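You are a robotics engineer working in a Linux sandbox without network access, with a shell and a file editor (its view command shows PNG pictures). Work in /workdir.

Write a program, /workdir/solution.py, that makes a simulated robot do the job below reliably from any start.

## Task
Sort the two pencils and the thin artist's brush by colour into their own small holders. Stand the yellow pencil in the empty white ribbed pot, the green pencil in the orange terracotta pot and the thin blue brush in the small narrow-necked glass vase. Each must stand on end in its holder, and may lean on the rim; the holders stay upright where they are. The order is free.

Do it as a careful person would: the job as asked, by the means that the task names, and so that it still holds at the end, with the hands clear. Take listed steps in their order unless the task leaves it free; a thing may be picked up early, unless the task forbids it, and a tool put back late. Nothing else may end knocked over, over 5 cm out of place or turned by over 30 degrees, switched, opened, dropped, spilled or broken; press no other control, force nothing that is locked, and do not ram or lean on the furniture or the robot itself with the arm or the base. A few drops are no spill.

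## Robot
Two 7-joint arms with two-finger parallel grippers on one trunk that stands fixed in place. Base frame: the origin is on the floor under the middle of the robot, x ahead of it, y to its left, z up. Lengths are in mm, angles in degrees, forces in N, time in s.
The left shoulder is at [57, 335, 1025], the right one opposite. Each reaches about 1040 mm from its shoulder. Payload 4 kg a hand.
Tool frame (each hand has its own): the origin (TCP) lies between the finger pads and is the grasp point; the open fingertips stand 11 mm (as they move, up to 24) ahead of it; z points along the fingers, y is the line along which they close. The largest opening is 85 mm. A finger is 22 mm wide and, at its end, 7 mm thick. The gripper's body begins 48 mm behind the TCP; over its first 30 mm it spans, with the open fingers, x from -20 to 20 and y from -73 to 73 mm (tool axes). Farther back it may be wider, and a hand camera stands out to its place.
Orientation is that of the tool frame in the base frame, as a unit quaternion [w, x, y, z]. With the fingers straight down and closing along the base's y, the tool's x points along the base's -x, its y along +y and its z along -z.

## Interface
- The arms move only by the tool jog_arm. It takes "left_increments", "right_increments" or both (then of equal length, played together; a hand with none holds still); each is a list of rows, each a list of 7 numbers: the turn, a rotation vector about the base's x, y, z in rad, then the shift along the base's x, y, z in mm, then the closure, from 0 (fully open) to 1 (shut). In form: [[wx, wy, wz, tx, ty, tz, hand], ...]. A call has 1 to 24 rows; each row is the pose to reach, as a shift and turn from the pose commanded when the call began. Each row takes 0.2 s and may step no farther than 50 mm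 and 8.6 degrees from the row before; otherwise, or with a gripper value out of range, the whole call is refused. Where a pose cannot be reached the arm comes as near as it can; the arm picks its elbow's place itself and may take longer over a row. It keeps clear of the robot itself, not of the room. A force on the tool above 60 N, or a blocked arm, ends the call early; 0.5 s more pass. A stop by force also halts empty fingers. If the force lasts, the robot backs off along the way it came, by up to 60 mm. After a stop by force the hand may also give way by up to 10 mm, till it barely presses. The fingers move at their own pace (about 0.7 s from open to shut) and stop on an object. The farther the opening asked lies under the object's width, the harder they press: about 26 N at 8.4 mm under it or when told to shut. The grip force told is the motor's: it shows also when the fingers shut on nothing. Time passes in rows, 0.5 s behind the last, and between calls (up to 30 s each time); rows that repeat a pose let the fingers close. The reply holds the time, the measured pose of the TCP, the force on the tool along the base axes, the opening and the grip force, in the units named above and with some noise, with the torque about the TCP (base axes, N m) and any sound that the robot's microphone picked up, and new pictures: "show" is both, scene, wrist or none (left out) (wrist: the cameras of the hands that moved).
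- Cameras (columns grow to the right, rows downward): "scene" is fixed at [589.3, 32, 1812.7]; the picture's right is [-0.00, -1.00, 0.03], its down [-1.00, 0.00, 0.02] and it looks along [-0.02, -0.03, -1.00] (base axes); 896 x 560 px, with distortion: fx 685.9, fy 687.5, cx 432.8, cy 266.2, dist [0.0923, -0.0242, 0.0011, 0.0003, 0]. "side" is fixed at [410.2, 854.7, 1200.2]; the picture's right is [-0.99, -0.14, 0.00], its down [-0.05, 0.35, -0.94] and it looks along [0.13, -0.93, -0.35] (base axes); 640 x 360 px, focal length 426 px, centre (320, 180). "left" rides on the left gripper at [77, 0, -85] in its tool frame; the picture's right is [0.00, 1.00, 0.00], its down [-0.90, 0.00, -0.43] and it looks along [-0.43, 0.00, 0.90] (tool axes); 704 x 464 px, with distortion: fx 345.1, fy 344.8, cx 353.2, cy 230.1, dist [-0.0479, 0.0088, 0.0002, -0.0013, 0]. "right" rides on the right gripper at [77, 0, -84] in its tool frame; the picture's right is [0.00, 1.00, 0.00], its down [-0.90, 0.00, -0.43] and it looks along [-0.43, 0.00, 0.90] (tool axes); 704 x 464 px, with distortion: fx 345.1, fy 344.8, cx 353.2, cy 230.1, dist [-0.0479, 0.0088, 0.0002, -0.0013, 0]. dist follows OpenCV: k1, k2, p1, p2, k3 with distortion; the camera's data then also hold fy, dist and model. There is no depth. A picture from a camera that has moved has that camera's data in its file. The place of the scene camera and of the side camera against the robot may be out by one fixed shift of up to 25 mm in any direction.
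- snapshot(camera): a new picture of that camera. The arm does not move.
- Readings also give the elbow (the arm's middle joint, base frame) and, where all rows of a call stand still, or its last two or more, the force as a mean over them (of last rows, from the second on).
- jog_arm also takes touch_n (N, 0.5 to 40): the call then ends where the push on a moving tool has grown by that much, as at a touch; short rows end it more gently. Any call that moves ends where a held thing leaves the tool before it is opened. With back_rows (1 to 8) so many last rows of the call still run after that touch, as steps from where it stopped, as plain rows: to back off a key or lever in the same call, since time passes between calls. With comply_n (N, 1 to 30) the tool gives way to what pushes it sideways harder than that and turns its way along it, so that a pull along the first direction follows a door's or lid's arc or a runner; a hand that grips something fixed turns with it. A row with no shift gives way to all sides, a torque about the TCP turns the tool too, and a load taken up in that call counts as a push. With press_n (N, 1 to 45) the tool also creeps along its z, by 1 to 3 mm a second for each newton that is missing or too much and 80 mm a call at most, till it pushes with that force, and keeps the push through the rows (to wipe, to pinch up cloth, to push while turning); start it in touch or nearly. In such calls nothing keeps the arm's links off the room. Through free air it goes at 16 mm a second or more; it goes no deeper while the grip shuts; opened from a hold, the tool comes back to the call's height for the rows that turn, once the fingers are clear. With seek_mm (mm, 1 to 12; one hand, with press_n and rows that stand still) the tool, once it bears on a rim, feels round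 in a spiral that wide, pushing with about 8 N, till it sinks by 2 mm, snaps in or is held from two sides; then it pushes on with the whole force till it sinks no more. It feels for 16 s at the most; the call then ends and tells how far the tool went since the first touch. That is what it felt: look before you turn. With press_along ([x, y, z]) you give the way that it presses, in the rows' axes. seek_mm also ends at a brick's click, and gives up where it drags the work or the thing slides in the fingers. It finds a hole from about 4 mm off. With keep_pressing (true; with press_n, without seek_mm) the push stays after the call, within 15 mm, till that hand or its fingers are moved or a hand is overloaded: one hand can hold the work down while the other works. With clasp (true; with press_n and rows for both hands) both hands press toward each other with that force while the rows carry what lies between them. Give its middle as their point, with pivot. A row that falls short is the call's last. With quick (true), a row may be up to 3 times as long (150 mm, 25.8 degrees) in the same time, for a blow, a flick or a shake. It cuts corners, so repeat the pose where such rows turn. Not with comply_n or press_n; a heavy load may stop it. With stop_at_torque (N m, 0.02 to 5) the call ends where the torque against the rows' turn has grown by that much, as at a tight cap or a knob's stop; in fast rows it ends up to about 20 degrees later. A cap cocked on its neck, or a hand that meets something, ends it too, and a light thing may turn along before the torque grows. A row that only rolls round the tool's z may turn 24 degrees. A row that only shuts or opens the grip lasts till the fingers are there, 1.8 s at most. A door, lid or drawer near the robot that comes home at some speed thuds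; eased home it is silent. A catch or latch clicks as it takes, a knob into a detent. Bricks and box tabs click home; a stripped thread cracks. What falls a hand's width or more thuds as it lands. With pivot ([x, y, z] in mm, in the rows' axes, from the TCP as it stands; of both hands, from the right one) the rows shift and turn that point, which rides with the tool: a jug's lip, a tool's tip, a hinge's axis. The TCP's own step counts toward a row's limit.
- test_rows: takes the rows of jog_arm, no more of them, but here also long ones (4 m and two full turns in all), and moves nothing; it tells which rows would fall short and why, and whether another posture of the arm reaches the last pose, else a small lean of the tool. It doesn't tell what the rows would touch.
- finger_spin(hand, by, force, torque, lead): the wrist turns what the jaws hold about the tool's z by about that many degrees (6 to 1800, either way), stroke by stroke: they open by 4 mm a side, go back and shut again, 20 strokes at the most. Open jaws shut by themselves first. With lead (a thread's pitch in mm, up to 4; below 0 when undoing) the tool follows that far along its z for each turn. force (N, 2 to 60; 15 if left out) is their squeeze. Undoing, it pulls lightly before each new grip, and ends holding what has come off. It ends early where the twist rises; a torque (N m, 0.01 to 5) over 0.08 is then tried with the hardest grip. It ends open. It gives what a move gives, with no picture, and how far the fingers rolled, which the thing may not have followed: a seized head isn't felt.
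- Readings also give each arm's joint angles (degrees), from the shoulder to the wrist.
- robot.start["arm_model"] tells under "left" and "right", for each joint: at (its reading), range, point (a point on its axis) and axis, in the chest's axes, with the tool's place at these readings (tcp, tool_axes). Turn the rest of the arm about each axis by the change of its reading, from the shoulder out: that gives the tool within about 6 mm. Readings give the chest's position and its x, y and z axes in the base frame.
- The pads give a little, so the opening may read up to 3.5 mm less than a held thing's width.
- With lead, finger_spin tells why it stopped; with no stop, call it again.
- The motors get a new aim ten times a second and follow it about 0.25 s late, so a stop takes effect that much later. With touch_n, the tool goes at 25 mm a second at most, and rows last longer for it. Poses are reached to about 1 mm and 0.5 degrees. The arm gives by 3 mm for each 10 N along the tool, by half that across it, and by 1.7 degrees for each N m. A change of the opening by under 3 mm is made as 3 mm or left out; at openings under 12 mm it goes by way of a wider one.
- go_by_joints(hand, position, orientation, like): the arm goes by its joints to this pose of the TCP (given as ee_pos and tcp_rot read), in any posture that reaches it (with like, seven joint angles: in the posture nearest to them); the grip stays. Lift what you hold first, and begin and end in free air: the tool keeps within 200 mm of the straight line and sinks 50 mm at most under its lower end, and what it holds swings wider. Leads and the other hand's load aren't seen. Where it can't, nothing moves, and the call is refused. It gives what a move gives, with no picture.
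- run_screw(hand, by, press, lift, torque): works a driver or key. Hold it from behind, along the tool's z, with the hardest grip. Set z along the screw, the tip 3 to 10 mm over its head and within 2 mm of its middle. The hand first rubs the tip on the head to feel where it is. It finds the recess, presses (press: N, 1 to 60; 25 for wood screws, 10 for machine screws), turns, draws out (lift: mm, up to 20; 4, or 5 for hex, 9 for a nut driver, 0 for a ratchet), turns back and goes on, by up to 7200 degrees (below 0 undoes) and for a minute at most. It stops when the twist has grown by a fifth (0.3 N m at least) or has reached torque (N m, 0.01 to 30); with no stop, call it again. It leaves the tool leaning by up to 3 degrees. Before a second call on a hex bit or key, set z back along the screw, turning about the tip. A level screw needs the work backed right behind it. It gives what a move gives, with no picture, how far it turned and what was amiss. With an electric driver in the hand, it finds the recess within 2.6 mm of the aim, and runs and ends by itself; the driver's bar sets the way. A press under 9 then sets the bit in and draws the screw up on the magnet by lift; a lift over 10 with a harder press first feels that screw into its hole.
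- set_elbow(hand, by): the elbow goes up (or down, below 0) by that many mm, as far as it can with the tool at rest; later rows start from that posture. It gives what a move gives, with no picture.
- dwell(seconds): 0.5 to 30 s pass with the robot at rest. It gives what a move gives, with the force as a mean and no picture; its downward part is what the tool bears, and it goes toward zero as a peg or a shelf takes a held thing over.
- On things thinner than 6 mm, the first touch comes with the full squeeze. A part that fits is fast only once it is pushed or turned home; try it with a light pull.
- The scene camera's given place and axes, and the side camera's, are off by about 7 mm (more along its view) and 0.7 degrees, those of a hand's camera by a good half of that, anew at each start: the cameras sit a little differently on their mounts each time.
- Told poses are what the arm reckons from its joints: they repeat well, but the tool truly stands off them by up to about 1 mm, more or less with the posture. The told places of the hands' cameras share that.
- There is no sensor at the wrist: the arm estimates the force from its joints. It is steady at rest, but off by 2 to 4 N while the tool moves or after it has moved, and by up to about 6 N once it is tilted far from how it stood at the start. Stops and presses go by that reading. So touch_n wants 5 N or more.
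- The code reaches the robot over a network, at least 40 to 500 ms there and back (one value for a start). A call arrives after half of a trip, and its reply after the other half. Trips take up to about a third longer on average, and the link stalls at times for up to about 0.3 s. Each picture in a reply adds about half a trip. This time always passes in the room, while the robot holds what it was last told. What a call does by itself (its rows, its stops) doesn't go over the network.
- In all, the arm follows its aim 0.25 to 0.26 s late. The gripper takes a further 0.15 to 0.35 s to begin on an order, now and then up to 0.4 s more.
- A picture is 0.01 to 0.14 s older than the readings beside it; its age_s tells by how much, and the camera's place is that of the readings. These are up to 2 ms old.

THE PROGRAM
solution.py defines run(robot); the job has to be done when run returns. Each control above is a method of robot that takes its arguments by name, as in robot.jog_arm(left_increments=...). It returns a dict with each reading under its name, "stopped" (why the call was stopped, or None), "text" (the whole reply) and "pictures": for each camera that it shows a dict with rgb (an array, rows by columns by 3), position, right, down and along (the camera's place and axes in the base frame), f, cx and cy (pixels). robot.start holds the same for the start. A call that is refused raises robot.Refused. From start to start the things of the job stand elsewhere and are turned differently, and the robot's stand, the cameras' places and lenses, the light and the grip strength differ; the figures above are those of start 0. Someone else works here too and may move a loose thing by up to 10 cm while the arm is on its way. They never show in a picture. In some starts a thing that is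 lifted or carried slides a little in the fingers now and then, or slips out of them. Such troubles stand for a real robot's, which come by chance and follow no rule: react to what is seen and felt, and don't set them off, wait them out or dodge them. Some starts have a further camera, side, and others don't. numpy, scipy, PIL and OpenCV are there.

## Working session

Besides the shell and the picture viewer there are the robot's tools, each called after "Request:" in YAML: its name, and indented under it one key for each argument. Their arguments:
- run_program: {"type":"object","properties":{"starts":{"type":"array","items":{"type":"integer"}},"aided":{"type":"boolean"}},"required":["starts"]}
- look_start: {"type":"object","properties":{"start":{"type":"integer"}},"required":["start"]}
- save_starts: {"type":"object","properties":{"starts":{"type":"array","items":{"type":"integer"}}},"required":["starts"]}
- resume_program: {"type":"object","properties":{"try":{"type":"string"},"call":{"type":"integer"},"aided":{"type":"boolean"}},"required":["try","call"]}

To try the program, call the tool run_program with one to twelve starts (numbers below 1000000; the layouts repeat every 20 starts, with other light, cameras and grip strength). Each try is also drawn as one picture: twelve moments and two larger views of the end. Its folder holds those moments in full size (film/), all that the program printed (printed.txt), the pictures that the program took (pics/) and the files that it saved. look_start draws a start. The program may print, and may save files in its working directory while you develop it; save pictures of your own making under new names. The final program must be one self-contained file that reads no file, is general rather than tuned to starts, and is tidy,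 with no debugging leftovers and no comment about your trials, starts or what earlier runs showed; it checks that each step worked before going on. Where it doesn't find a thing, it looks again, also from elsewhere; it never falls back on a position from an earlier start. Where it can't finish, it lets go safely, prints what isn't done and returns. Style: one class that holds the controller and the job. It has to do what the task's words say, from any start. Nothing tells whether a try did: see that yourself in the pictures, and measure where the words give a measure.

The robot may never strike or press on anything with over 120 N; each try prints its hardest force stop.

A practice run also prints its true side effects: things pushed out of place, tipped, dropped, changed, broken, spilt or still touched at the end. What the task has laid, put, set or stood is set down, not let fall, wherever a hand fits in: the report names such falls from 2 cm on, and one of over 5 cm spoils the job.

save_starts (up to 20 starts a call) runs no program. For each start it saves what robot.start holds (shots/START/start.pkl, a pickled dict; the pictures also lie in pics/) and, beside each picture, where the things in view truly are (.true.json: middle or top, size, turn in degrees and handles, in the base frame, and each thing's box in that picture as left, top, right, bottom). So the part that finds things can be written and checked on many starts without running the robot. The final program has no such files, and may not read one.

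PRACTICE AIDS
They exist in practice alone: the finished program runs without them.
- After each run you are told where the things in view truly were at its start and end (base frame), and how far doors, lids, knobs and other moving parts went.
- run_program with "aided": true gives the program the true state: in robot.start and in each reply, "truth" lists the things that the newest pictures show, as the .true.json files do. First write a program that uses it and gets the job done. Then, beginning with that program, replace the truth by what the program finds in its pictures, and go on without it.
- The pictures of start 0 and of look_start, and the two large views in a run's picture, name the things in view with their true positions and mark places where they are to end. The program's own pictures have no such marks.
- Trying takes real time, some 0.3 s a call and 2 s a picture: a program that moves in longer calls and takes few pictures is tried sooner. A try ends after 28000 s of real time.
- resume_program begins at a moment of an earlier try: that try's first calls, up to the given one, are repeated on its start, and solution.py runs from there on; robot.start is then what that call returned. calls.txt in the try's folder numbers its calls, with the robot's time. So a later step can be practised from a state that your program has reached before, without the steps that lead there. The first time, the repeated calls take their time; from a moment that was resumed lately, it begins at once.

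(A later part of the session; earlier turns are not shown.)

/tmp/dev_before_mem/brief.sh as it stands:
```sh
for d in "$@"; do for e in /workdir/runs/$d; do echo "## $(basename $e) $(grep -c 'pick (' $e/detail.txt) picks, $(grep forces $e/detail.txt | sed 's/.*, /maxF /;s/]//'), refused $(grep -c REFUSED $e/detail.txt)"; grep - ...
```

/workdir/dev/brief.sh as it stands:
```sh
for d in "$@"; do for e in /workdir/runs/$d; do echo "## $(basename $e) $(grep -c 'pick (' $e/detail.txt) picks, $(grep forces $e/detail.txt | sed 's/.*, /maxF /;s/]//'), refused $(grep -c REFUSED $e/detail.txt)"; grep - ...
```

```bash
cd /workdir && awk '/Mem:/{print $7}' /tmp/free.log | sort -n | head -3; pkill -f 'free -m'; sh dev/brief.sh '032*' | head -150; grep "peak MB" runs/032*/detail.txt | head -20
```

```text
884
904
924
## 032_start302 3 picks, maxF 8.0, refused 0
      1 Trying again: the yellow pencil is not where it was seen.
## 032_start315 3 picks, maxF 4.3, refused 1
## 032_start317 3 picks, maxF 10.9, refused 0
## 032_start400 4 picks, maxF 4.6, refused 0
      1 Trying again: the yellow pencil has slipped out of the fingers.
## 032_start401 3 picks, maxF 3.3, refused 0
      2 Trying again: the yellow pencil has slipped out of the fingers.
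## 032_start404 3 picks, maxF 6.9, refused 0
## 032_start405 3 picks, maxF 5.0, refused 0
## 032_start406 3 picks, maxF 5.3, refused 0
      1 Trying again: the yellow pencil has slipped out of the fingers.
## 032_start407 3 picks, maxF 6.5, refused 0
      2 Trying again: the blue brush has slipped out of the fingers.
## 032_start409 4 picks, maxF 5.9, refused 0
      4 Lining up again: the glass vase is not where it was seen.
      1 Trying again: the blue brush has slipped out of the fingers.
      2 Trying again: the green pencil has slipped out of the fingers.
      1 Trying again: the green pencil is not where it was seen.
## 032_start411 3 picks, maxF 5.5, refused 0
## 032_start414 3 picks, maxF 5.6, refused 0
runs/032_start302/detail.txt:peak MB 317 cpu 55
runs/032_start315/detail.txt:peak MB 321 cpu 52
runs/032_start317/detail.txt:peak MB 304 cpu 52
runs/032_start400/detail.txt:peak MB 308 cpu 55
runs/032_start401/detail.txt:peak MB 313 cpu 57
runs/032_start404/detail.txt:peak MB 320 cpu 53
runs/032_start405/detail.txt:peak MB 316 cpu 52
runs/032_start406/detail.txt:peak MB 314 cpu 55
runs/032_start407/detail.txt:peak MB 322 cpu 54
runs/032_start409/detail.txt:peak MB 314 cpu 65
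runs/032_start411/detail.txt:peak MB 318 cpu 52
runs/032_start414/detail.txt:peak MB 312 cpu 52
```

```bash
cd /workdir && cat dev/build.sh && wc -l dev/p*.py && cat dev/p1_head.py dev/p2_cam.py
```

```text
cd /workdir; cat dev/p1_head.py dev/p2_cam.py dev/p3_find.py dev/p4_ctl.py dev/p5_job.py dev/p6_job.py > dev/lib.py
cat dev/lib.py "$@" > solution.py; python3 -m py_compile solution.py
  196 dev/p1_head.py
  176 dev/p2_cam.py
  278 dev/p3_find.py
  347 dev/p4_ctl.py
  171 dev/p5_job.py
  360 dev/p6_job.py
   18 dev/probe.py
 1546 total
"""Stand two pencils and an artist's brush in their holders.

The three cameras are calibrated against each other on the grain of the table, and stereo
views from the hands give a map of the clutter. One hand pinches a stick near its upper end
and turns it upright over the holder; the other hand's camera measures how the stick sits in
the fingers and where the mouth is, while the stick is lowered and set down.

Lengths are in mm and angles in degrees, in the base frame unless said otherwise.
"""
import contextlib
import itertools
from types import SimpleNamespace as Record

import cv2
import numpy as np
from scipy import ndimage
from scipy.optimize import least_squares
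from scipy.spatial.transform import Rotation

TABLE = 760.0
UP = np.array([0.0, 0.0, 1.0])
SIDE = {"left": 1, "right": -1}
OTHER = {"left": "right", "right": "left"}
CAMERAS = ("left", "right", "scene")
FULL_OPENING = 85.0
FINGERTIP = 24.0
PAD_HALF = 11.0
CAMERA_AT = np.array([77.0, 0.0, -85.0])
PINCH_AT = np.array([0.0, 0.0, 19.0])
PINCH = 24.0
FETCH = 30.0
RELEASE = 40.0
HOVER = 100.0
ATTEMPTS = 14
SEARCH_PLACES = [(500, 0), (520, 260), (520, -260), (780, 130), (780, -180), (960, 0)]
CELL = 8.0
ROOM_CORNER = np.array([200.0, -1000.0, 720.0])
ROOM_CELLS = (160, 250, 100)

# Holders: heights of rim and floor; radii of the rim's ridge, of the mouth and of the floor;
# the outline as stacked cylinders (radius, top); how well a stick must be lined up (play); and
# the lean and the foot's offset from the middle with which it comes to rest against the rim.
WHITE_POT = dict(name="white ribbed pot", tint="grey", rim=852.0, floor=765.5, ring=51.0, mouth=49.0,
                 base=42.0, outline=[(56, 853)], play=2.0, lean=7.7, offset=33.0)
CLAY_POT = dict(name="terracotta pot", tint="clay", rim=857.0, floor=766.0, ring=56.0, mouth=52.0,
                base=37.0, outline=[(59, 858)], play=2.0, lean=10.4, offset=31.0)
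VASE = dict(name="glass vase", tint=None, rim=909.0, floor=772.0, ring=10.8, mouth=8.0,
            base=24.0, outline=[(35, 815), (24, 845), (13, 910)], play=1.3, lean=0.0, offset=0.0)

# Sticks: whole length, the painted part and the place of the grip, all measured from the
# blunt end (the eraser, or the tail of the handle); and how much paint may be too faint to see.
PENCIL = dict(length=174.0, paint=(24.0, 160.0), grip=140.0, faint=14.0, radius=3.8, reversible=True)
BRUSH = dict(length=224.0, paint=(0.0, 164.5), grip=163.0, faint=60.0, radius=4.6, reversible=False)
JOBS = [(dict(PENCIL, name="yellow pencil", tint="yellow"), WHITE_POT),
        (dict(PENCIL, name="green pencil", tint="green"), CLAY_POT),
        (dict(BRUSH, name="blue brush", tint="blue"), VASE)]


# ---------------------------------------------------------------------------- geometry

def unit(v):
    v = np.asarray(v, float)
    return v / np.maximum(np.linalg.norm(v, axis=-1, keepdims=True), 1e-9)


def turn(axis, degrees):
    """Rotation matrices about one axis, for one angle or an array of them."""
    x, y, z = unit(axis)
    k = np.array([[0, -z, y], [z, 0, -x], [-y, x, 0]])
    a = np.radians(degrees)[..., None, None]
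    return np.eye(3) + np.sin(a) * k + (1 - np.cos(a)) * (k @ k)


def heading(degrees):
    a = np.radians(degrees)
    return np.array([np.cos(a), np.sin(a), 0.0])


def bearing(v):
    return np.degrees(np.arctan2(v[..., 1], v[..., 0]))


def wrap(degrees):
    return (degrees + 180) % 360 - 180


def angle_between(a, b):
    return float(np.degrees(np.arccos(np.clip(unit(a) @ unit(b), -1, 1))))


def hand_axes(yaw, pitch):
    """Tool axes with the camera's side toward yaw and the fingers raised from straight down
    toward that side by pitch."""
    return turn(UP, yaw) @ turn([0, -1, 0], pitch) @ np.diag([1.0, -1.0, -1.0])


def hand_spheres(opening):
    """Spheres (x, y, z, radius) in the tool frame that cover the hand; the fingers come first."""
    fingers = [(0, s * (opening / 2 + 6), z, 12) for s in (1, -1) for z in (12, -4, -20)]
    links = [(0, s * y, z, 18) for s in (1, -1)
             for y, z in ((34 + opening / 4, -48), (52 + opening / 12, -70), (26, -85))]
    rest = [(0, 0, -62, 22), (0, 0, -125, 41), (-40, 0, -106, 29), (79, 0, -105, 22),
            (52, 0, -120, 14), (56, 24, -157, 27), (56, -24, -157, 27), (0, 0, -175, 43),
            (0, 0, -215, 43), (0, 0, -255, 47), (0, 0, -310, 68)]
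    return np.array(fingers + links + rest, float)


def grid(origin, across, down, columns, rows):
    return (np.asarray(origin, float) + np.arange(rows)[:, None, None] * np.asarray(down, float)
            + np.arange(columns)[None, :, None] * np.asarray(across, float))


def level_grid(corner, size, z, step):
    """Points of a level rectangle: rows run along x, columns along y."""
    return grid((corner[0], corner[1], z), (0, step, 0), (step, 0, 0),
                int(size[1] / step) + 1, int(size[0] / step) + 1)


def distance_field(solid):
    """For each cell of the room, the distance to the nearest solid one."""
    nearest = ndimage.distance_transform_edt(~solid, return_distances=False, return_indices=True)
    for steps, own in zip(nearest, np.indices(solid.shape, np.int32, sparse=True)):
        steps -= own
        steps *= steps
    return np.sqrt(nearest.sum(0, dtype=np.float32)) * np.float32(CELL)


# ---------------------------------------------------------------------------- kinematics

def make_arm(model, chest, chest_axes):
    arm = Record(at=np.array(model["at"]), limits=np.array(model["range"]),
                 points=chest + np.array(model["point"]) @ chest_axes,
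                 axes=np.array(model["axis"]) @ chest_axes,
                 tcp=chest + np.array(model["tcp"]) @ chest_axes,
                 tool=Rotation.from_matrix((np.array(model["tool_axes"]) @ chest_axes).T).as_matrix())
    tcp, arm.upright_tool, points, axes = forward(arm, np.zeros(7))
    arm.signs = np.sign(axes[:, 1] + axes[:, 2])
    arm.shoulder = np.array([points[0, 0], points[0, 1], points[1, 2]])
    arm.lengths = np.diff([points[1, 2], points[3, 2], points[5, 2], tcp[2]])
    return arm


def forward(arm, q):
    """Tool position and axes, and each joint's point and axis, for joint angles (..., 7)."""
    rot = np.broadcast_to(np.eye(3), q.shape[:-1] + (3, 3))
    shift = np.zeros(q.shape[:-1] + (3,))
    points, axes = [], []
    for i in range(7):
        points.append(rot @ arm.points[i] + shift)
        axes.append(rot @ arm.axes[i])
        rot = rot @ turn(arm.axes[i], q[..., i] - arm.at[i])
        shift = points[-1] - rot @ arm.points[i]
    return rot @ arm.tcp + shift, rot @ arm.tool, np.stack(points, -2), np.stack(axes, -2)


def postures(arm, p, rot):
    """Joint angles (n, k, 7), elbows (n, k, 3) and costs (n, k) of k postures for n poses.

    The small side offsets of the links are left out. The cost is infinite out of reach, and
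    grows near the joints' ends, near full stretch and as the elbow swings away from the top."""
    upper, fore, hand = arm.lengths
    swivel, back, flip = (a.ravel() for a in np.meshgrid(np.arange(-60, 61, 15), (0, 1), (0, 1)))
    line = (p - hand * rot[:, :, 2] - arm.shoulder)[:, None]
    span = np.linalg.norm(line, axis=-1, keepdims=True)
    way = line / span
    along = (span ** 2 + upper ** 2 - fore ** 2) / (2 * span)
    top = unit(UP - way * way[..., 2:])
    a = np.radians(swivel)[:, None]
    elbow = way * along + np.sqrt(np.maximum(upper ** 2 - along ** 2, 0)) * (
        top * np.cos(a) + np.cross(way, top) * np.sin(a))
    frame, q = np.eye(3), []
    for link, other_way in ((elbow, back), (line - elbow, 0), (rot[:, None, :, 2], flip)):
        local = (unit(link)[..., None, :] @ frame)[..., 0, :]
        q.append(wrap(bearing(local) + 180 * other_way))
        q.append(np.degrees(np.arccos(np.clip(local[..., 2], -1, 1))) * (1 - 2 * other_way))
        frame = frame @ turn(UP, q[-2]) @ turn([0, 1, 0], q[-1])
    rest = np.swapaxes(frame, -1, -2) @ (rot @ arm.upright_tool.T)[:, None]
    q = np.stack(q + [bearing(rest[..., 0])], -1) * arm.signs
    margin = np.minimum(q - arm.limits[:, 0], arm.limits[:, 1] - q)
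    cost = ((np.maximum(22 - margin, 0) / 10) ** 2).sum(-1) + (swivel / 50) ** 2
    cost += (q[..., 2] / 120) ** 2 + (q[..., 0] / 150) ** 2 + (q[..., 4] / 200) ** 2
    spare = upper + fore - span[..., 0]
    cost += (np.maximum(45 - spare, 0) / 20) ** 2
    cost[(margin.min(-1) < 4) | (along[..., 0] > upper) | (spare < 8)] = np.inf
    return q, arm.shoulder + elbow, cost


def arm_spheres(arm, p, rot, elbow, opening):
    """Centres (..., s, 3) and radii (s) of spheres that cover the hand and the arm."""
    hand = hand_spheres(opening)
    centres = p[..., None, :] + hand[:, :3] @ np.swapaxes(rot, -1, -2)
    wrist, elbow = centres[..., -1:, :], elbow[..., None, :]
    t = np.array([0.25, 0.5, 0.75, 1.0])[:, None]
    links = [wrist + t * (elbow - wrist), elbow + t * (arm.shoulder - elbow)]
    return (np.concatenate([centres] + links, -2),
            np.r_[hand[:, 3], 52, 52, 58, 72, 62, 58, 58, 70])


# ---------------------------------------------------------------------------- cameras

def make_view(picture, camera):
    axes = np.column_stack([picture["right"], picture["down"], picture["along"]])
    view = Record(camera=camera, rgb=np.ascontiguousarray(picture["rgb"], dtype=np.uint8),
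                  told_position=np.array(picture["position"], float),
                  told_axes=Rotation.from_matrix(axes).as_matrix(),
                  focal=np.array([picture["f"], picture.get("fy", picture["f"])]),
                  centre=np.array([picture["cx"], picture["cy"]]),
                  dist=np.array(picture.get("dist", np.zeros(5)), float))
    view.clear = np.zeros(view.rgb.shape[:2], np.uint8)
    view.clear[2:-2, 2:-2] = 255
    if camera != "scene":
        finger = np.array([(95, 30), (165, 30), (235, 110), (400, 150), (400, 260), (0, 260),
                           (0, 205), (125, 205), (95, 120)])
        for side in (1, -1):
            cv2.fillPoly(view.clear, [(finger * (side, 1) + view.centre).astype(np.int32)], 0)
    mount(view, np.zeros(6))
    return view


def mount(view, error):
    """Correct the camera's told place by a shift and a turn in its own axes."""
    view.position = view.told_position + view.told_axes @ error[:3]
    view.axes = view.told_axes @ Rotation.from_rotvec(np.radians(error[3:6])).as_matrix()


def project(view, points):
    local = (np.asarray(points, float) - view.position) @ view.axes
    depth = np.maximum(local[..., 2], 1e-3)
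    x, y = local[..., 0] / depth, local[..., 1] / depth
    outside = x * x + y * y > 2.2
    r2 = np.minimum(x * x + y * y, 2.2)
    k1, k2, p1, p2, k3 = view.dist
    gain = 1 + r2 * (k1 + r2 * (k2 + r2 * k3))
    pixels = np.stack([x * gain + 2 * p1 * x * y + p2 * (r2 + 2 * x * x),
                       y * gain + 2 * p2 * x * y + p1 * (r2 + 2 * y * y)], -1)
    return np.where(outside[..., None], -1e4, pixels * view.focal + view.centre)


def sample(view, points, image):
    """The image's values at a grid of points in the room, and where the camera sees them."""
    parts = np.array_split(points, points.size // 150000 + 1)
    pixels = np.concatenate([np.float32(project(view, part)) for part in parts])
    values = cv2.remap(image, pixels, None, cv2.INTER_LINEAR, borderMode=cv2.BORDER_REPLICATE)
    return values, cv2.remap(view.clear, pixels, None, cv2.INTER_NEAREST) > 0


def footprint(view, points):
    """Length on a level plane that one pixel covers at these points."""
    sight = np.subtract(view.position, points, dtype=np.float32)
    return (sight ** 2).sum(-1) / np.maximum(sight[..., 2], 1) / view.focal[0]


def log_grey(view):
    return np.log(cv2.cvtColor(view.rgb, cv2.COLOR_RGB2GRAY).astype(np.float32) + 12)


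def grain_map(view, points):
    grey, seen = sample(view, points, log_grey(view))
    grain = cv2.GaussianBlur(grey, (0, 0), 1) - cv2.GaussianBlur(grey, (0, 0), 5)
    return np.uint8(np.clip(128 + 1600 * grain, 0, 255)), seen & (footprint(view, points) < 3.6)


def match_grain(first, second, reach, spacing, half=20):
    """Cells of the first map, and how far off (in cells) the second shows the same grain."""
    both = cv2.erode((first[1] & second[1]).astype(np.uint8), np.ones((2 * half + 13,) * 2, np.uint8))
    wide = half + reach
    cells, offsets = [], []
    for r in range(wide, both.shape[0] - wide, spacing):
        for c in range(wide, both.shape[1] - wide, spacing):
            if not both[r, c]:
                continue
            score = cv2.matchTemplate(second[0][r - wide:r + wide + 1, c - wide:c + wide + 1],
                                      first[0][r - half:r + half + 1, c - half:c + half + 1],
                                      cv2.TM_CCOEFF_NORMED)
            peak = find_peak(score, sharpness=0.006)
            if peak is not None and score.max() > 0.6:
                cells.append((r, c))
                offsets.append(peak - reach)
    return np.array(cells), np.array(offsets)


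def find_peak(score, sharpness=0.0):
    """Row and column of a map's highest point, between cells; None if blunt or at the edge."""
    r, c = np.unravel_index(np.argmax(score), score.shape)
    if not (0 < r < score.shape[0] - 1 and 0 < c < score.shape[1] - 1):
        return None
    n = score[r - 1:r + 2, c - 1:c + 2].astype(float)
    slope = np.array([n[2, 1] - n[0, 1], n[1, 2] - n[1, 0]]) / 2
    mixed = (n[2, 2] + n[0, 0] - n[0, 2] - n[2, 0]) / 4
    bend = np.array([[n[2, 1] + n[0, 1] - 2 * n[1, 1], mixed],
                     [mixed, n[1, 2] + n[1, 0] - 2 * n[1, 1]]])
    if np.linalg.eigvalsh(bend)[1] >= -sharpness:
        return None
    return np.array([r, c]) - np.clip(np.linalg.solve(bend, slope), -1, 1)


def calibrate(views):
    """Mounting errors of the cameras that make all views agree on the table's grain, and the
    typical disagreement that is left."""
    step = 1.25
    points = level_grid((300, -700), (850, 1400), TABLE, step)
    spread = np.array([3, 3, 3, 0.4, 0.4, 0.4] * 2 + [15, 15, 15, 0.8, 0.8, 0.8])
    errors, pairs = np.zeros(18), []

    def apply(errors):
        for view in views:
            mount(view, errors.reshape(3, 6)[CAMERAS.index(view.camera)])

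    def hit(view, rays):
        rays = rays @ view.axes.T
        return view.position[:2] + rays[:, :2] * (TABLE - view.position[2]) / rays[:, 2:]

    def gaps(errors):
        apply(errors)
        return [hit(a, rays_a) - hit(b, rays_b) for a, rays_a, b, rays_b in pairs]

    for reach, spacing, scales in ((40, 48, (20, 8, 3, 1.5)), (5, 30, (1.5, 1.0))):
        apply(errors)
        maps, pairs = [grain_map(view, points) for view in views], []
        for i, a in enumerate(views):
            for j, b in enumerate(views[:i]):
                cells, offsets = match_grain(maps[i], maps[j], reach, spacing)
                if len(cells) >= 6:
                    here = points[cells[:, 0], cells[:, 1]]
                    there = here + np.pad(offsets * step, ((0, 0), (0, 1)))
                    pairs.append((a, (here - a.position) @ a.axes, b, (there - b.position) @ b.axes))
        if len(pairs) < 6:
            return errors.reshape(3, 6), np.inf
        for scale in scales:
            weights = [1 / (1 + (g ** 2).sum(1, keepdims=True) / scale ** 2) for g in gaps(errors)]
            weights = [w * min(1, np.sqrt(8 / (w ** 2).sum())) for w in weights]
            errors = least_squares(
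                lambda e: np.concatenate([(g * w).ravel() for g, w in zip(gaps(e), weights)]
                                         + [e / spread]), errors, method="lm").x
    return errors.reshape(3, 6), np.median(np.linalg.norm(np.vstack(gaps(errors)), axis=1))


def disparities(first, second, widest):
    """How far each pixel is shifted in the second picture; matched in bands to spare memory."""
    matcher = cv2.StereoSGBM_create(0, widest, 7, P1=600, P2=2400, disp12MaxDiff=1,
                                    uniquenessRatio=12, speckleWindowSize=120, speckleRange=1,
                                    mode=cv2.STEREO_SGBM_MODE_HH)
    bands = []
    for row in range(0, len(first), 100):
        band = slice(max(row - 30, 0), row + 130)
        bands.append(matcher.compute(first[band].copy(), second[band].copy())[row - band.start:][:100])
    return np.vstack(bands) / np.float32(16)


def stereo_points(a, b):
    """Points of the room from two pictures taken by one camera that was shifted across its view."""
    base, focal, widest = np.linalg.norm(b.position - a.position), a.focal[0], 96
    across = unit(b.position - a.position)
    down = unit(np.cross(a.axes[:, 2], across))
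    columns, rows = (np.abs([across, down] @ a.axes[:, :2]) @ a.clear.shape[::-1]).astype(int)
    rays = grid(np.cross(across, down) - (across * (columns / 2 + widest) + down * rows / 2) / focal,
                across / focal, down / focal, columns + 2 * widest, rows)
    images, seen = zip(*(sample(v, v.position + 500 * rays,
                                cv2.GaussianBlur(np.uint8(np.sqrt(v.rgb * 255.0)), (0, 0), 0.7))
                         for v in (a, b)))
    seen = [ndimage.minimum_filter(s, 9) for s in seen]
    shift = disparities(*images, widest)
    mirrored = disparities(images[1][:, ::-1], images[0][:, ::-1], widest)[:, ::-1]
    r, c = np.indices(shift.shape, sparse=True)
    c = np.clip(np.round(c - shift).astype(int), 0, c.max())
    good = (shift > 8) & seen[0] & seen[1][r, c] & (np.abs(mirrored[r, c] - shift) < 1)
    shift, rays = shift[good], rays[good]
    excess = shift - focal * base * rays[:, 2] / (TABLE - a.position[2])
    if (np.abs(excess) < 2).sum() > 2000:
        bias = np.median(excess[np.abs(excess) < 2])
        shift -= np.median(excess[np.abs(excess - bias) < 0.6])
    return np.float32(a.position + rays * (focal * base / shift)[:, None])
```

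```bash
cd /workdir && cat dev/p3_find.py
```

```text
# ---------------------------------------------------------------------------- finding things

def tint_map(view, tint):
    """Per pixel, how strongly it shows a colour: about 0.2 on the paint, 0 or less on wood."""
    r, g, b = np.moveaxis(cv2.GaussianBlur(view.rgb, (0, 0), 0.6) * np.float32(view.gain), -1, 0)
    excess = {"yellow": lambda: np.minimum(2 * g - r - b, 2.5 * (r - b) - 2 * (g - b)),
              "green": lambda: g - np.maximum(r, b),
              "blue": lambda: b - g,
              "clay": lambda: r + b - 2 * g - 2 * np.maximum(b - 0.8 * g, 0),
              "grey": lambda: 0.7 * (1.8 * np.min([r, g, b], axis=0) - np.max([r, g, b], axis=0)),
              "wood": lambda: np.minimum(r - g, g - b)}[tint]()
    return excess / (r + g + b + 30)


def thin_lines(image, points, view, length, through):
    """Straight runs of thin colour, by how well they fill a length: middles and directions."""
    values, seen = sample(view, points, image)
    across, down = points[0, 1] - points[0, 0], points[1, 0] - points[0, 0]
    step = np.linalg.norm(across)
    disc = cv2.getStructuringElement(cv2.MORPH_ELLIPSE, (int(8 / step) * 2 + 1,) * 2)
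    thin = np.minimum(cv2.morphologyEx(values, cv2.MORPH_TOPHAT, disc), values + 0.02)
    spots = points[(thin > 0.055) & seen]
    while len(spots) * step ** 2 >= 100:
        found, best = None, 0
        for a in np.radians(np.arange(0, 180, 1.5)):
            way = unit(across) * np.cos(a) + unit(down) * np.sin(a)
            side = unit(down) * np.cos(a) - unit(across) * np.sin(a)
            u, v = spots @ way, spots @ side
            u0, v0 = u.min() - length, v.min() - 8
            counts = np.zeros((int((v.max() - v0) / 2) + 5, int((u.max() + length - u0) / 6) + 1), np.float32)
            np.add.at(counts, (((v - v0) / 2).astype(int), ((u - u0) / 6).astype(int)), step ** 2)
            filled = np.sqrt(np.clip(cv2.blur(counts, (1, 3)) / 12, 0, 1))
            cover = cv2.blur(filled, (int(length / 12) * 2 + 1, 1))
            if through is not None:
                cover[np.abs(v0 + 2 * np.arange(len(cover)) - through @ side) > 25] = 0
            i, j = np.unravel_index(cover.argmax(), cover.shape)
            if cover[i, j] > best:
                best, normal = cover[i, j], np.cross(way, side)
                found = (way * (u0 + 6 * j + 3) + side * (v0 + 2 * i + 1)
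                         + normal * (points[0, 0] @ normal), way)
        if found is None:
            return
        yield found
        middle, way = found
        aside = np.linalg.norm(np.cross(spots - middle, way), axis=1)
        spots = spots[(aside > 9) | (np.abs((spots - middle) @ way) > 0.7 * length)]


def follow_paint(image, view, length, normal, middle, way):
    """The run of paint along a rough line, on the plane with that normal; or None.

    Gives its two ends, the share between them that shows paint, and the mass of colour along it."""
    along, across = np.arange(-length, length), np.arange(-13, 13.1, 0.5)
    for _ in range(3):
        side = np.cross(normal, way)
        strip = middle + along[:, None, None] * way + across[:, None] * side
        values, seen = sample(view, strip, image)
        values = cv2.blur(values, (1, 3))
        flanks = np.maximum(values[:, :7].mean(1), values[:, -7:].mean(1))
        core = values[:, 16:-16].max(1)
        seen = seen[:, 20:-20].all(1)
        strength = np.minimum(core - flanks, core + 0.03) * seen
        level = np.percentile(strength[np.abs(along) < length / 2], 75)
        painted = strength > max(0.4 * level, 0.035)
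        runs, count = ndimage.label(ndimage.binary_closing(painted, np.ones(11)) | painted)
        if not count:
            return None
        run = runs == np.bincount(runs[painted]).argmax()
        used = run & painted
        if used.sum() < 40:
            return None
        body = np.maximum(values - ((core + np.maximum(flanks, -0.1)) / 2)[:, None], 0)[:, 8:-8]
        centres = body @ across[8:-8] / (body.sum(1) + 1e-6)
        weights = np.ones(used.sum())
        for _ in range(4):
            slope, offset = np.polyfit(along[used], centres[used], 1, w=weights)
            weights = 1 / np.hypot(1, (centres[used] - offset - slope * along[used]) / 0.4)
        ends = middle + along[run][[0, -1], None] * (way + slope * side) + offset * side
        middle, way = ends.mean(0), unit(way + slope * side)
    return Record(ends=ends, length=np.linalg.norm(ends[1] - ends[0]), cover=used.sum() / run.sum(),
                  masses=body[run].sum(1))


def trace_paint(view, stick, points, through=None, benefit=0.0):
    """Runs of a stick's paint on the plane of a grid of points, the clearest first.

    benefit is added to the tint."""
    image = tint_map(view, stick["tint"]) + benefit
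    length = np.ptp(stick["paint"])
    normal = unit(np.cross(points[0, 1] - points[0, 0], points[1, 0] - points[0, 0]))
    lines = itertools.islice(thin_lines(image, points, view, length, through), 5)
    return filter(None, (follow_paint(image, view, length, normal, *line) for line in lines))


def is_lookalike(view, stick, paint):
    """Tell whether a run of paint lacks the bare table on both sides, as a book's edge does, or
    is the green pencil, whose edges blend with the wood into yellow."""
    side = np.cross(UP, unit(paint.ends[1] - paint.ends[0]))
    strip = np.linspace(*paint.ends, 30) + np.array([-10, 10, -3, -1.5, 0, 1.5, 3])[:, None, None] * side
    wood = np.median(sample(view, strip[:2], tint_map(view, "wood"))[0], axis=1).min()
    green = np.median(sample(view, strip[2:], tint_map(view, "green"))[0].max(0))
    return wood < 0.062 or (stick["tint"] == "yellow" and green > 0.005)


def find_lying(view, stick, near=None):
    """All that looks like the stick, lying on the table and seen whole: for each, the blunt end
    and the way to the other end."""
    z = TABLE + stick["radius"]
    points = (level_grid((280, -650), (800, 1300), z, 1.5) if near is None
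              else level_grid(near[:2] - 190, (380, 380), z, 1.0))
    start, stop = stick["paint"]
    found = []
    for paint in trace_paint(view, stick, points):
        whole = paint.cover >= 0.8 and -stick["faint"] < paint.length - (stop - start) < 14
        if not whole or (near is None and is_lookalike(view, stick, paint)):
            continue
        way = unit(paint.ends[1] - paint.ends[0])
        if stick["reversible"]:
            beyond = np.arange(3, 21)[:, None] * way
            cool = sample(view, np.array([paint.ends[0] - beyond, paint.ends[1] + beyond]),
                          tint_map(view, "blue"))[0].mean(1)
            way *= 1 if cool[0] > cool[1] else -1  # The ferrule is cooler in colour than the point.
            blunt = paint.ends.mean(0) - way * (start + stop) / 2
        else:
            third = len(paint.masses) // 3
            forwards = paint.masses[:third].mean() < paint.masses[-third:].mean()
            way *= 1 if forwards else -1
            blunt = paint.ends[int(forwards)] - way * stop
        middle = blunt + way * stick["length"] / 2
        if all(np.linalg.norm(middle - other.middle) > 25 for other in found):
            found.append(Record(blunt=blunt, way=way, middle=middle, flat=True, blur=footprint(view, middle)))
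    return found


def find_agreed(views, stick):
    """A lying stick on which two views agree, as the sharpest of them shows it; or None."""
    found = [lying for view in views for lying in find_lying(view, stick)]
    agreed = [a for a, b in itertools.permutations(found, 2)
              if np.linalg.norm(a.middle - b.middle) < 10 and angle_between(a.way, b.way) < 5]
    return min(agreed, default=None, key=lambda lying: lying.blur)


def thin_colour(view, stick, near, benefit=0.03):
    """Per pixel, from 0 to 1, how clearly it shows a thin line of the stick's colour.

    benefit is the tint that is granted to a line which shows no colour at all."""
    size = int(view.focal[0] * 9 / np.linalg.norm(near - view.position)) * 2 + 3
    image = tint_map(view, stick["tint"])
    thin = np.minimum(cv2.morphologyEx(image, cv2.MORPH_TOPHAT, np.ones((size, size))), image + benefit)
    return np.clip(cv2.GaussianBlur(cv2.dilate(thin, np.ones((3, 3))), (0, 0), 1) / 0.08, 0, 1)


def find_propped(views, stick, near, others):
    """A stick in any position, by the points of the room that three views show in its colour,
    away from the other sticks.

    Its upper end is taken for the point, and a hidden part is supposed to lie below."""
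    points = np.vstack([level_grid(near[:2] - 210, (420, 420), z, 3) for z in np.arange(3, 200, 3) + TABLE])
    votes = sum(np.multiply(*sample(view, points, thin_colour(view, stick, near))) for view in views)
    cloud = points[votes > max(2.6, 0.8 * votes.max())]
    for other in others:
        cloud = cloud[np.linalg.norm(cloud[:, None] - other, axis=-1).min(1) > 16]
    if len(cloud) < 20:
        return None
    best, inliers = 9, None
    for a, b in cloud[np.random.default_rng(0).integers(len(cloud), size=(500, 2))]:
        if 25 < np.linalg.norm(b - a) < 170:
            cells = ((cloud - (a + b) / 2) @ unit(b - a)) // 5
            aside = np.linalg.norm(np.cross(cloud - a, unit(b - a)), axis=1) + 100 * (np.abs(cells) > 30)
            thin = np.setdiff1d(cells[aside < 4], cells[(aside > 12) & (aside < 22)])
            if len(thin) > best:
                best, inliers = len(thin), cloud[(aside < 8) & np.isin(cells, thin)]
    if inliers is None:
        return None
    centre = inliers.mean(0)
    way = np.linalg.svd(inliers - centre, full_matrices=False)[2][0]
    way *= np.copysign(1, way[2])
    blunt = centre + way * (np.percentile((inliers - centre) @ way, 98) - stick["paint"][1])
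    return Record(blunt=blunt, way=way, middle=blunt + way * stick["length"] / 2, flat=False)


def rim_map(view, holder, points):
    """For each point of a level grid, how well the holder's rim shows round it (up to 1), and
    what share of that rim is in view."""
    step = np.linalg.norm(points[0, 1] - points[0, 0])
    gap = 2.8 if holder["tint"] is None else 4.5
    pad = int((holder["ring"] + gap) / step) + 2
    rows, columns = points.shape[:2]
    wide = grid(points[0, 0] - (pad * step, pad * step, 0), (0, step, 0), (step, 0, 0),
                columns + 2 * pad, rows + 2 * pad)
    grey, seen = sample(view, wide, log_grey(view))
    seen = np.float32(seen & (footprint(view, wide) < 1.2 * gap))

    def moved(image, radius, way):
        shift = np.float32([[1, 0, pad + radius * way[1] / step], [0, 1, pad + radius * way[0] / step]])
        return cv2.warpAffine(image, shift, (columns, rows), flags=cv2.INTER_LINEAR | cv2.WARP_INVERSE_MAP)

    if holder["tint"] is not None:
        tinted = np.clip(sample(view, wide, tint_map(view, holder["tint"]))[0] / 0.08, 0, 1)
    total, share, colour = (np.zeros((rows, columns), np.float32) for _ in range(3))
    for way in map(heading, range(0, 360, 12)):
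        inner, on, outer = (moved(grey, holder["ring"] + d, way) for d in (-gap, 0, gap))
        here = moved(seen, holder["ring"], way)
        if holder["tint"] is None:
            total += here * np.tanh(np.maximum(np.minimum(inner, outer) - on, -0.03) / 0.2)
        else:
            colour_step = moved(tinted, holder["ring"], way) - moved(tinted, holder["ring"] + gap, way)
            outside = np.maximum(np.tanh((on - outer) / 0.15), 1.5 * colour_step - 0.5)
            total += here * (np.tanh((on - inner) / 0.15) + outside) / 2
            colour += here * moved(tinted, 0.8 * holder["ring"], way)
        share += here
    score = total / np.maximum(share, 20)
    if holder["tint"] is not None:
        score *= np.clip(2.5 * colour / np.maximum(share, 1) - 1, 0, 1)
    return score, share / 30


def find_rim(views, holder, near=None, reach=130):
    """The middle of the holder's rim as the views agree on it, or None."""
    step = 1.0 if holder["tint"] is None else 2.0
    points = (level_grid((300, -700), (850, 1300), holder["rim"], step) if near is None
              else level_grid(near[:2] - reach, (2 * reach,) * 2, holder["rim"], step))
    votes = np.zeros(points.shape[:2], np.float32)
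    for view in views:
        score, share = rim_map(view, holder, points)
        votes += (cv2.dilate(score, np.ones((3, 3))) - 0.2) * (share > 0.6)
    centre = points[np.unravel_index(votes.argmax(), votes.shape)]
    points = level_grid(centre[:2] - 6, (12, 12), holder["rim"], 0.5)
    information, weighted, scores = np.zeros((2, 2)), np.zeros(2), []
    for view in views:
        score, share = rim_map(view, holder, points)
        peak = find_peak(score)
        if peak is None or score.max() < 0.4 or share.mean() < 0.6:
            continue
        sight = centre - view.position
        way = unit(sight)
        weight = (np.eye(3) - np.outer(way, way))[:2, :2] * score.max() / (1 + (sight @ sight) / 300 ** 2)
        information += weight
        weighted += weight @ (points[0, 0, :2] + 0.5 * peak)
        scores.append(float(score.max()))
    if not scores:
        return None
    return Record(centre=np.r_[np.linalg.solve(information, weighted), holder["rim"]], count=len(scores))


def find_standing(views, stick, holder, rim):
    """Foot and top of the stick if two views show it standing in the holder, else None.

    Lines across the rim are tried too, so that a stick which lies there isn't mistaken."""
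    slack = holder["mouth"] - stick["radius"]
    ring = np.array([heading(a) for a in np.arange(0, 360, 4 if slack > 10 else 45)])
    feet = level_grid(-np.full(2, holder["base"]), (2 * holder["base"],) * 2, 0, holder["base"] / 7)
    feet = feet[np.linalg.norm(feet, axis=-1) <= holder["base"]] + (rim[0], rim[1], holder["floor"])
    feet = np.vstack([feet, rim + 8 * UP + (holder["mouth"] + 35) * ring])
    ways = unit(rim + slack * ring - feet[:, None]).reshape(-1, 3)
    feet = np.repeat(feet, len(ring), axis=0)
    start, stop = stick["paint"]
    along = np.linspace(start + 4 if stick["reversible"] else 70, stop - 6, 24)
    points = feet[:, None] + along[:, None] * ways[:, None]
    # Against the light green is nearly black, and behind glass blue is pale.
    benefit = {"yellow": 0.03, "green": 0.07, "blue": 0.05}[stick["tint"]]
    scores = []
    for view in views:
        values, weights = sample(view, points, thin_colour(view, stick, rim, benefit))
        if holder["tint"] is not None:
            # Inside a pot the paint shows only through the mouth, and in the pot's own colour.
            sight = view.position - points
            crossing = points + sight * ((rim[2] - points[..., 2]) / sight[..., 2])[..., None]
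            through_mouth = np.linalg.norm(crossing - rim, axis=-1) < holder["mouth"]
            weights = weights * np.where(points[..., 2] > rim[2] - 5, 1, 0.25 * through_mouth)
        scores.append((values * weights).sum(1) / (weights.sum(1) + 1))
    scores = np.sort(scores, axis=0)[::-1]
    best = (scores[1] + 0.3 * scores.sum(0)).argmax()
    if scores[1, best] < 0.6 or feet[best, 2] > rim[2]:
        return None
    return feet[best], feet[best] + stick["length"] * ways[best]
```

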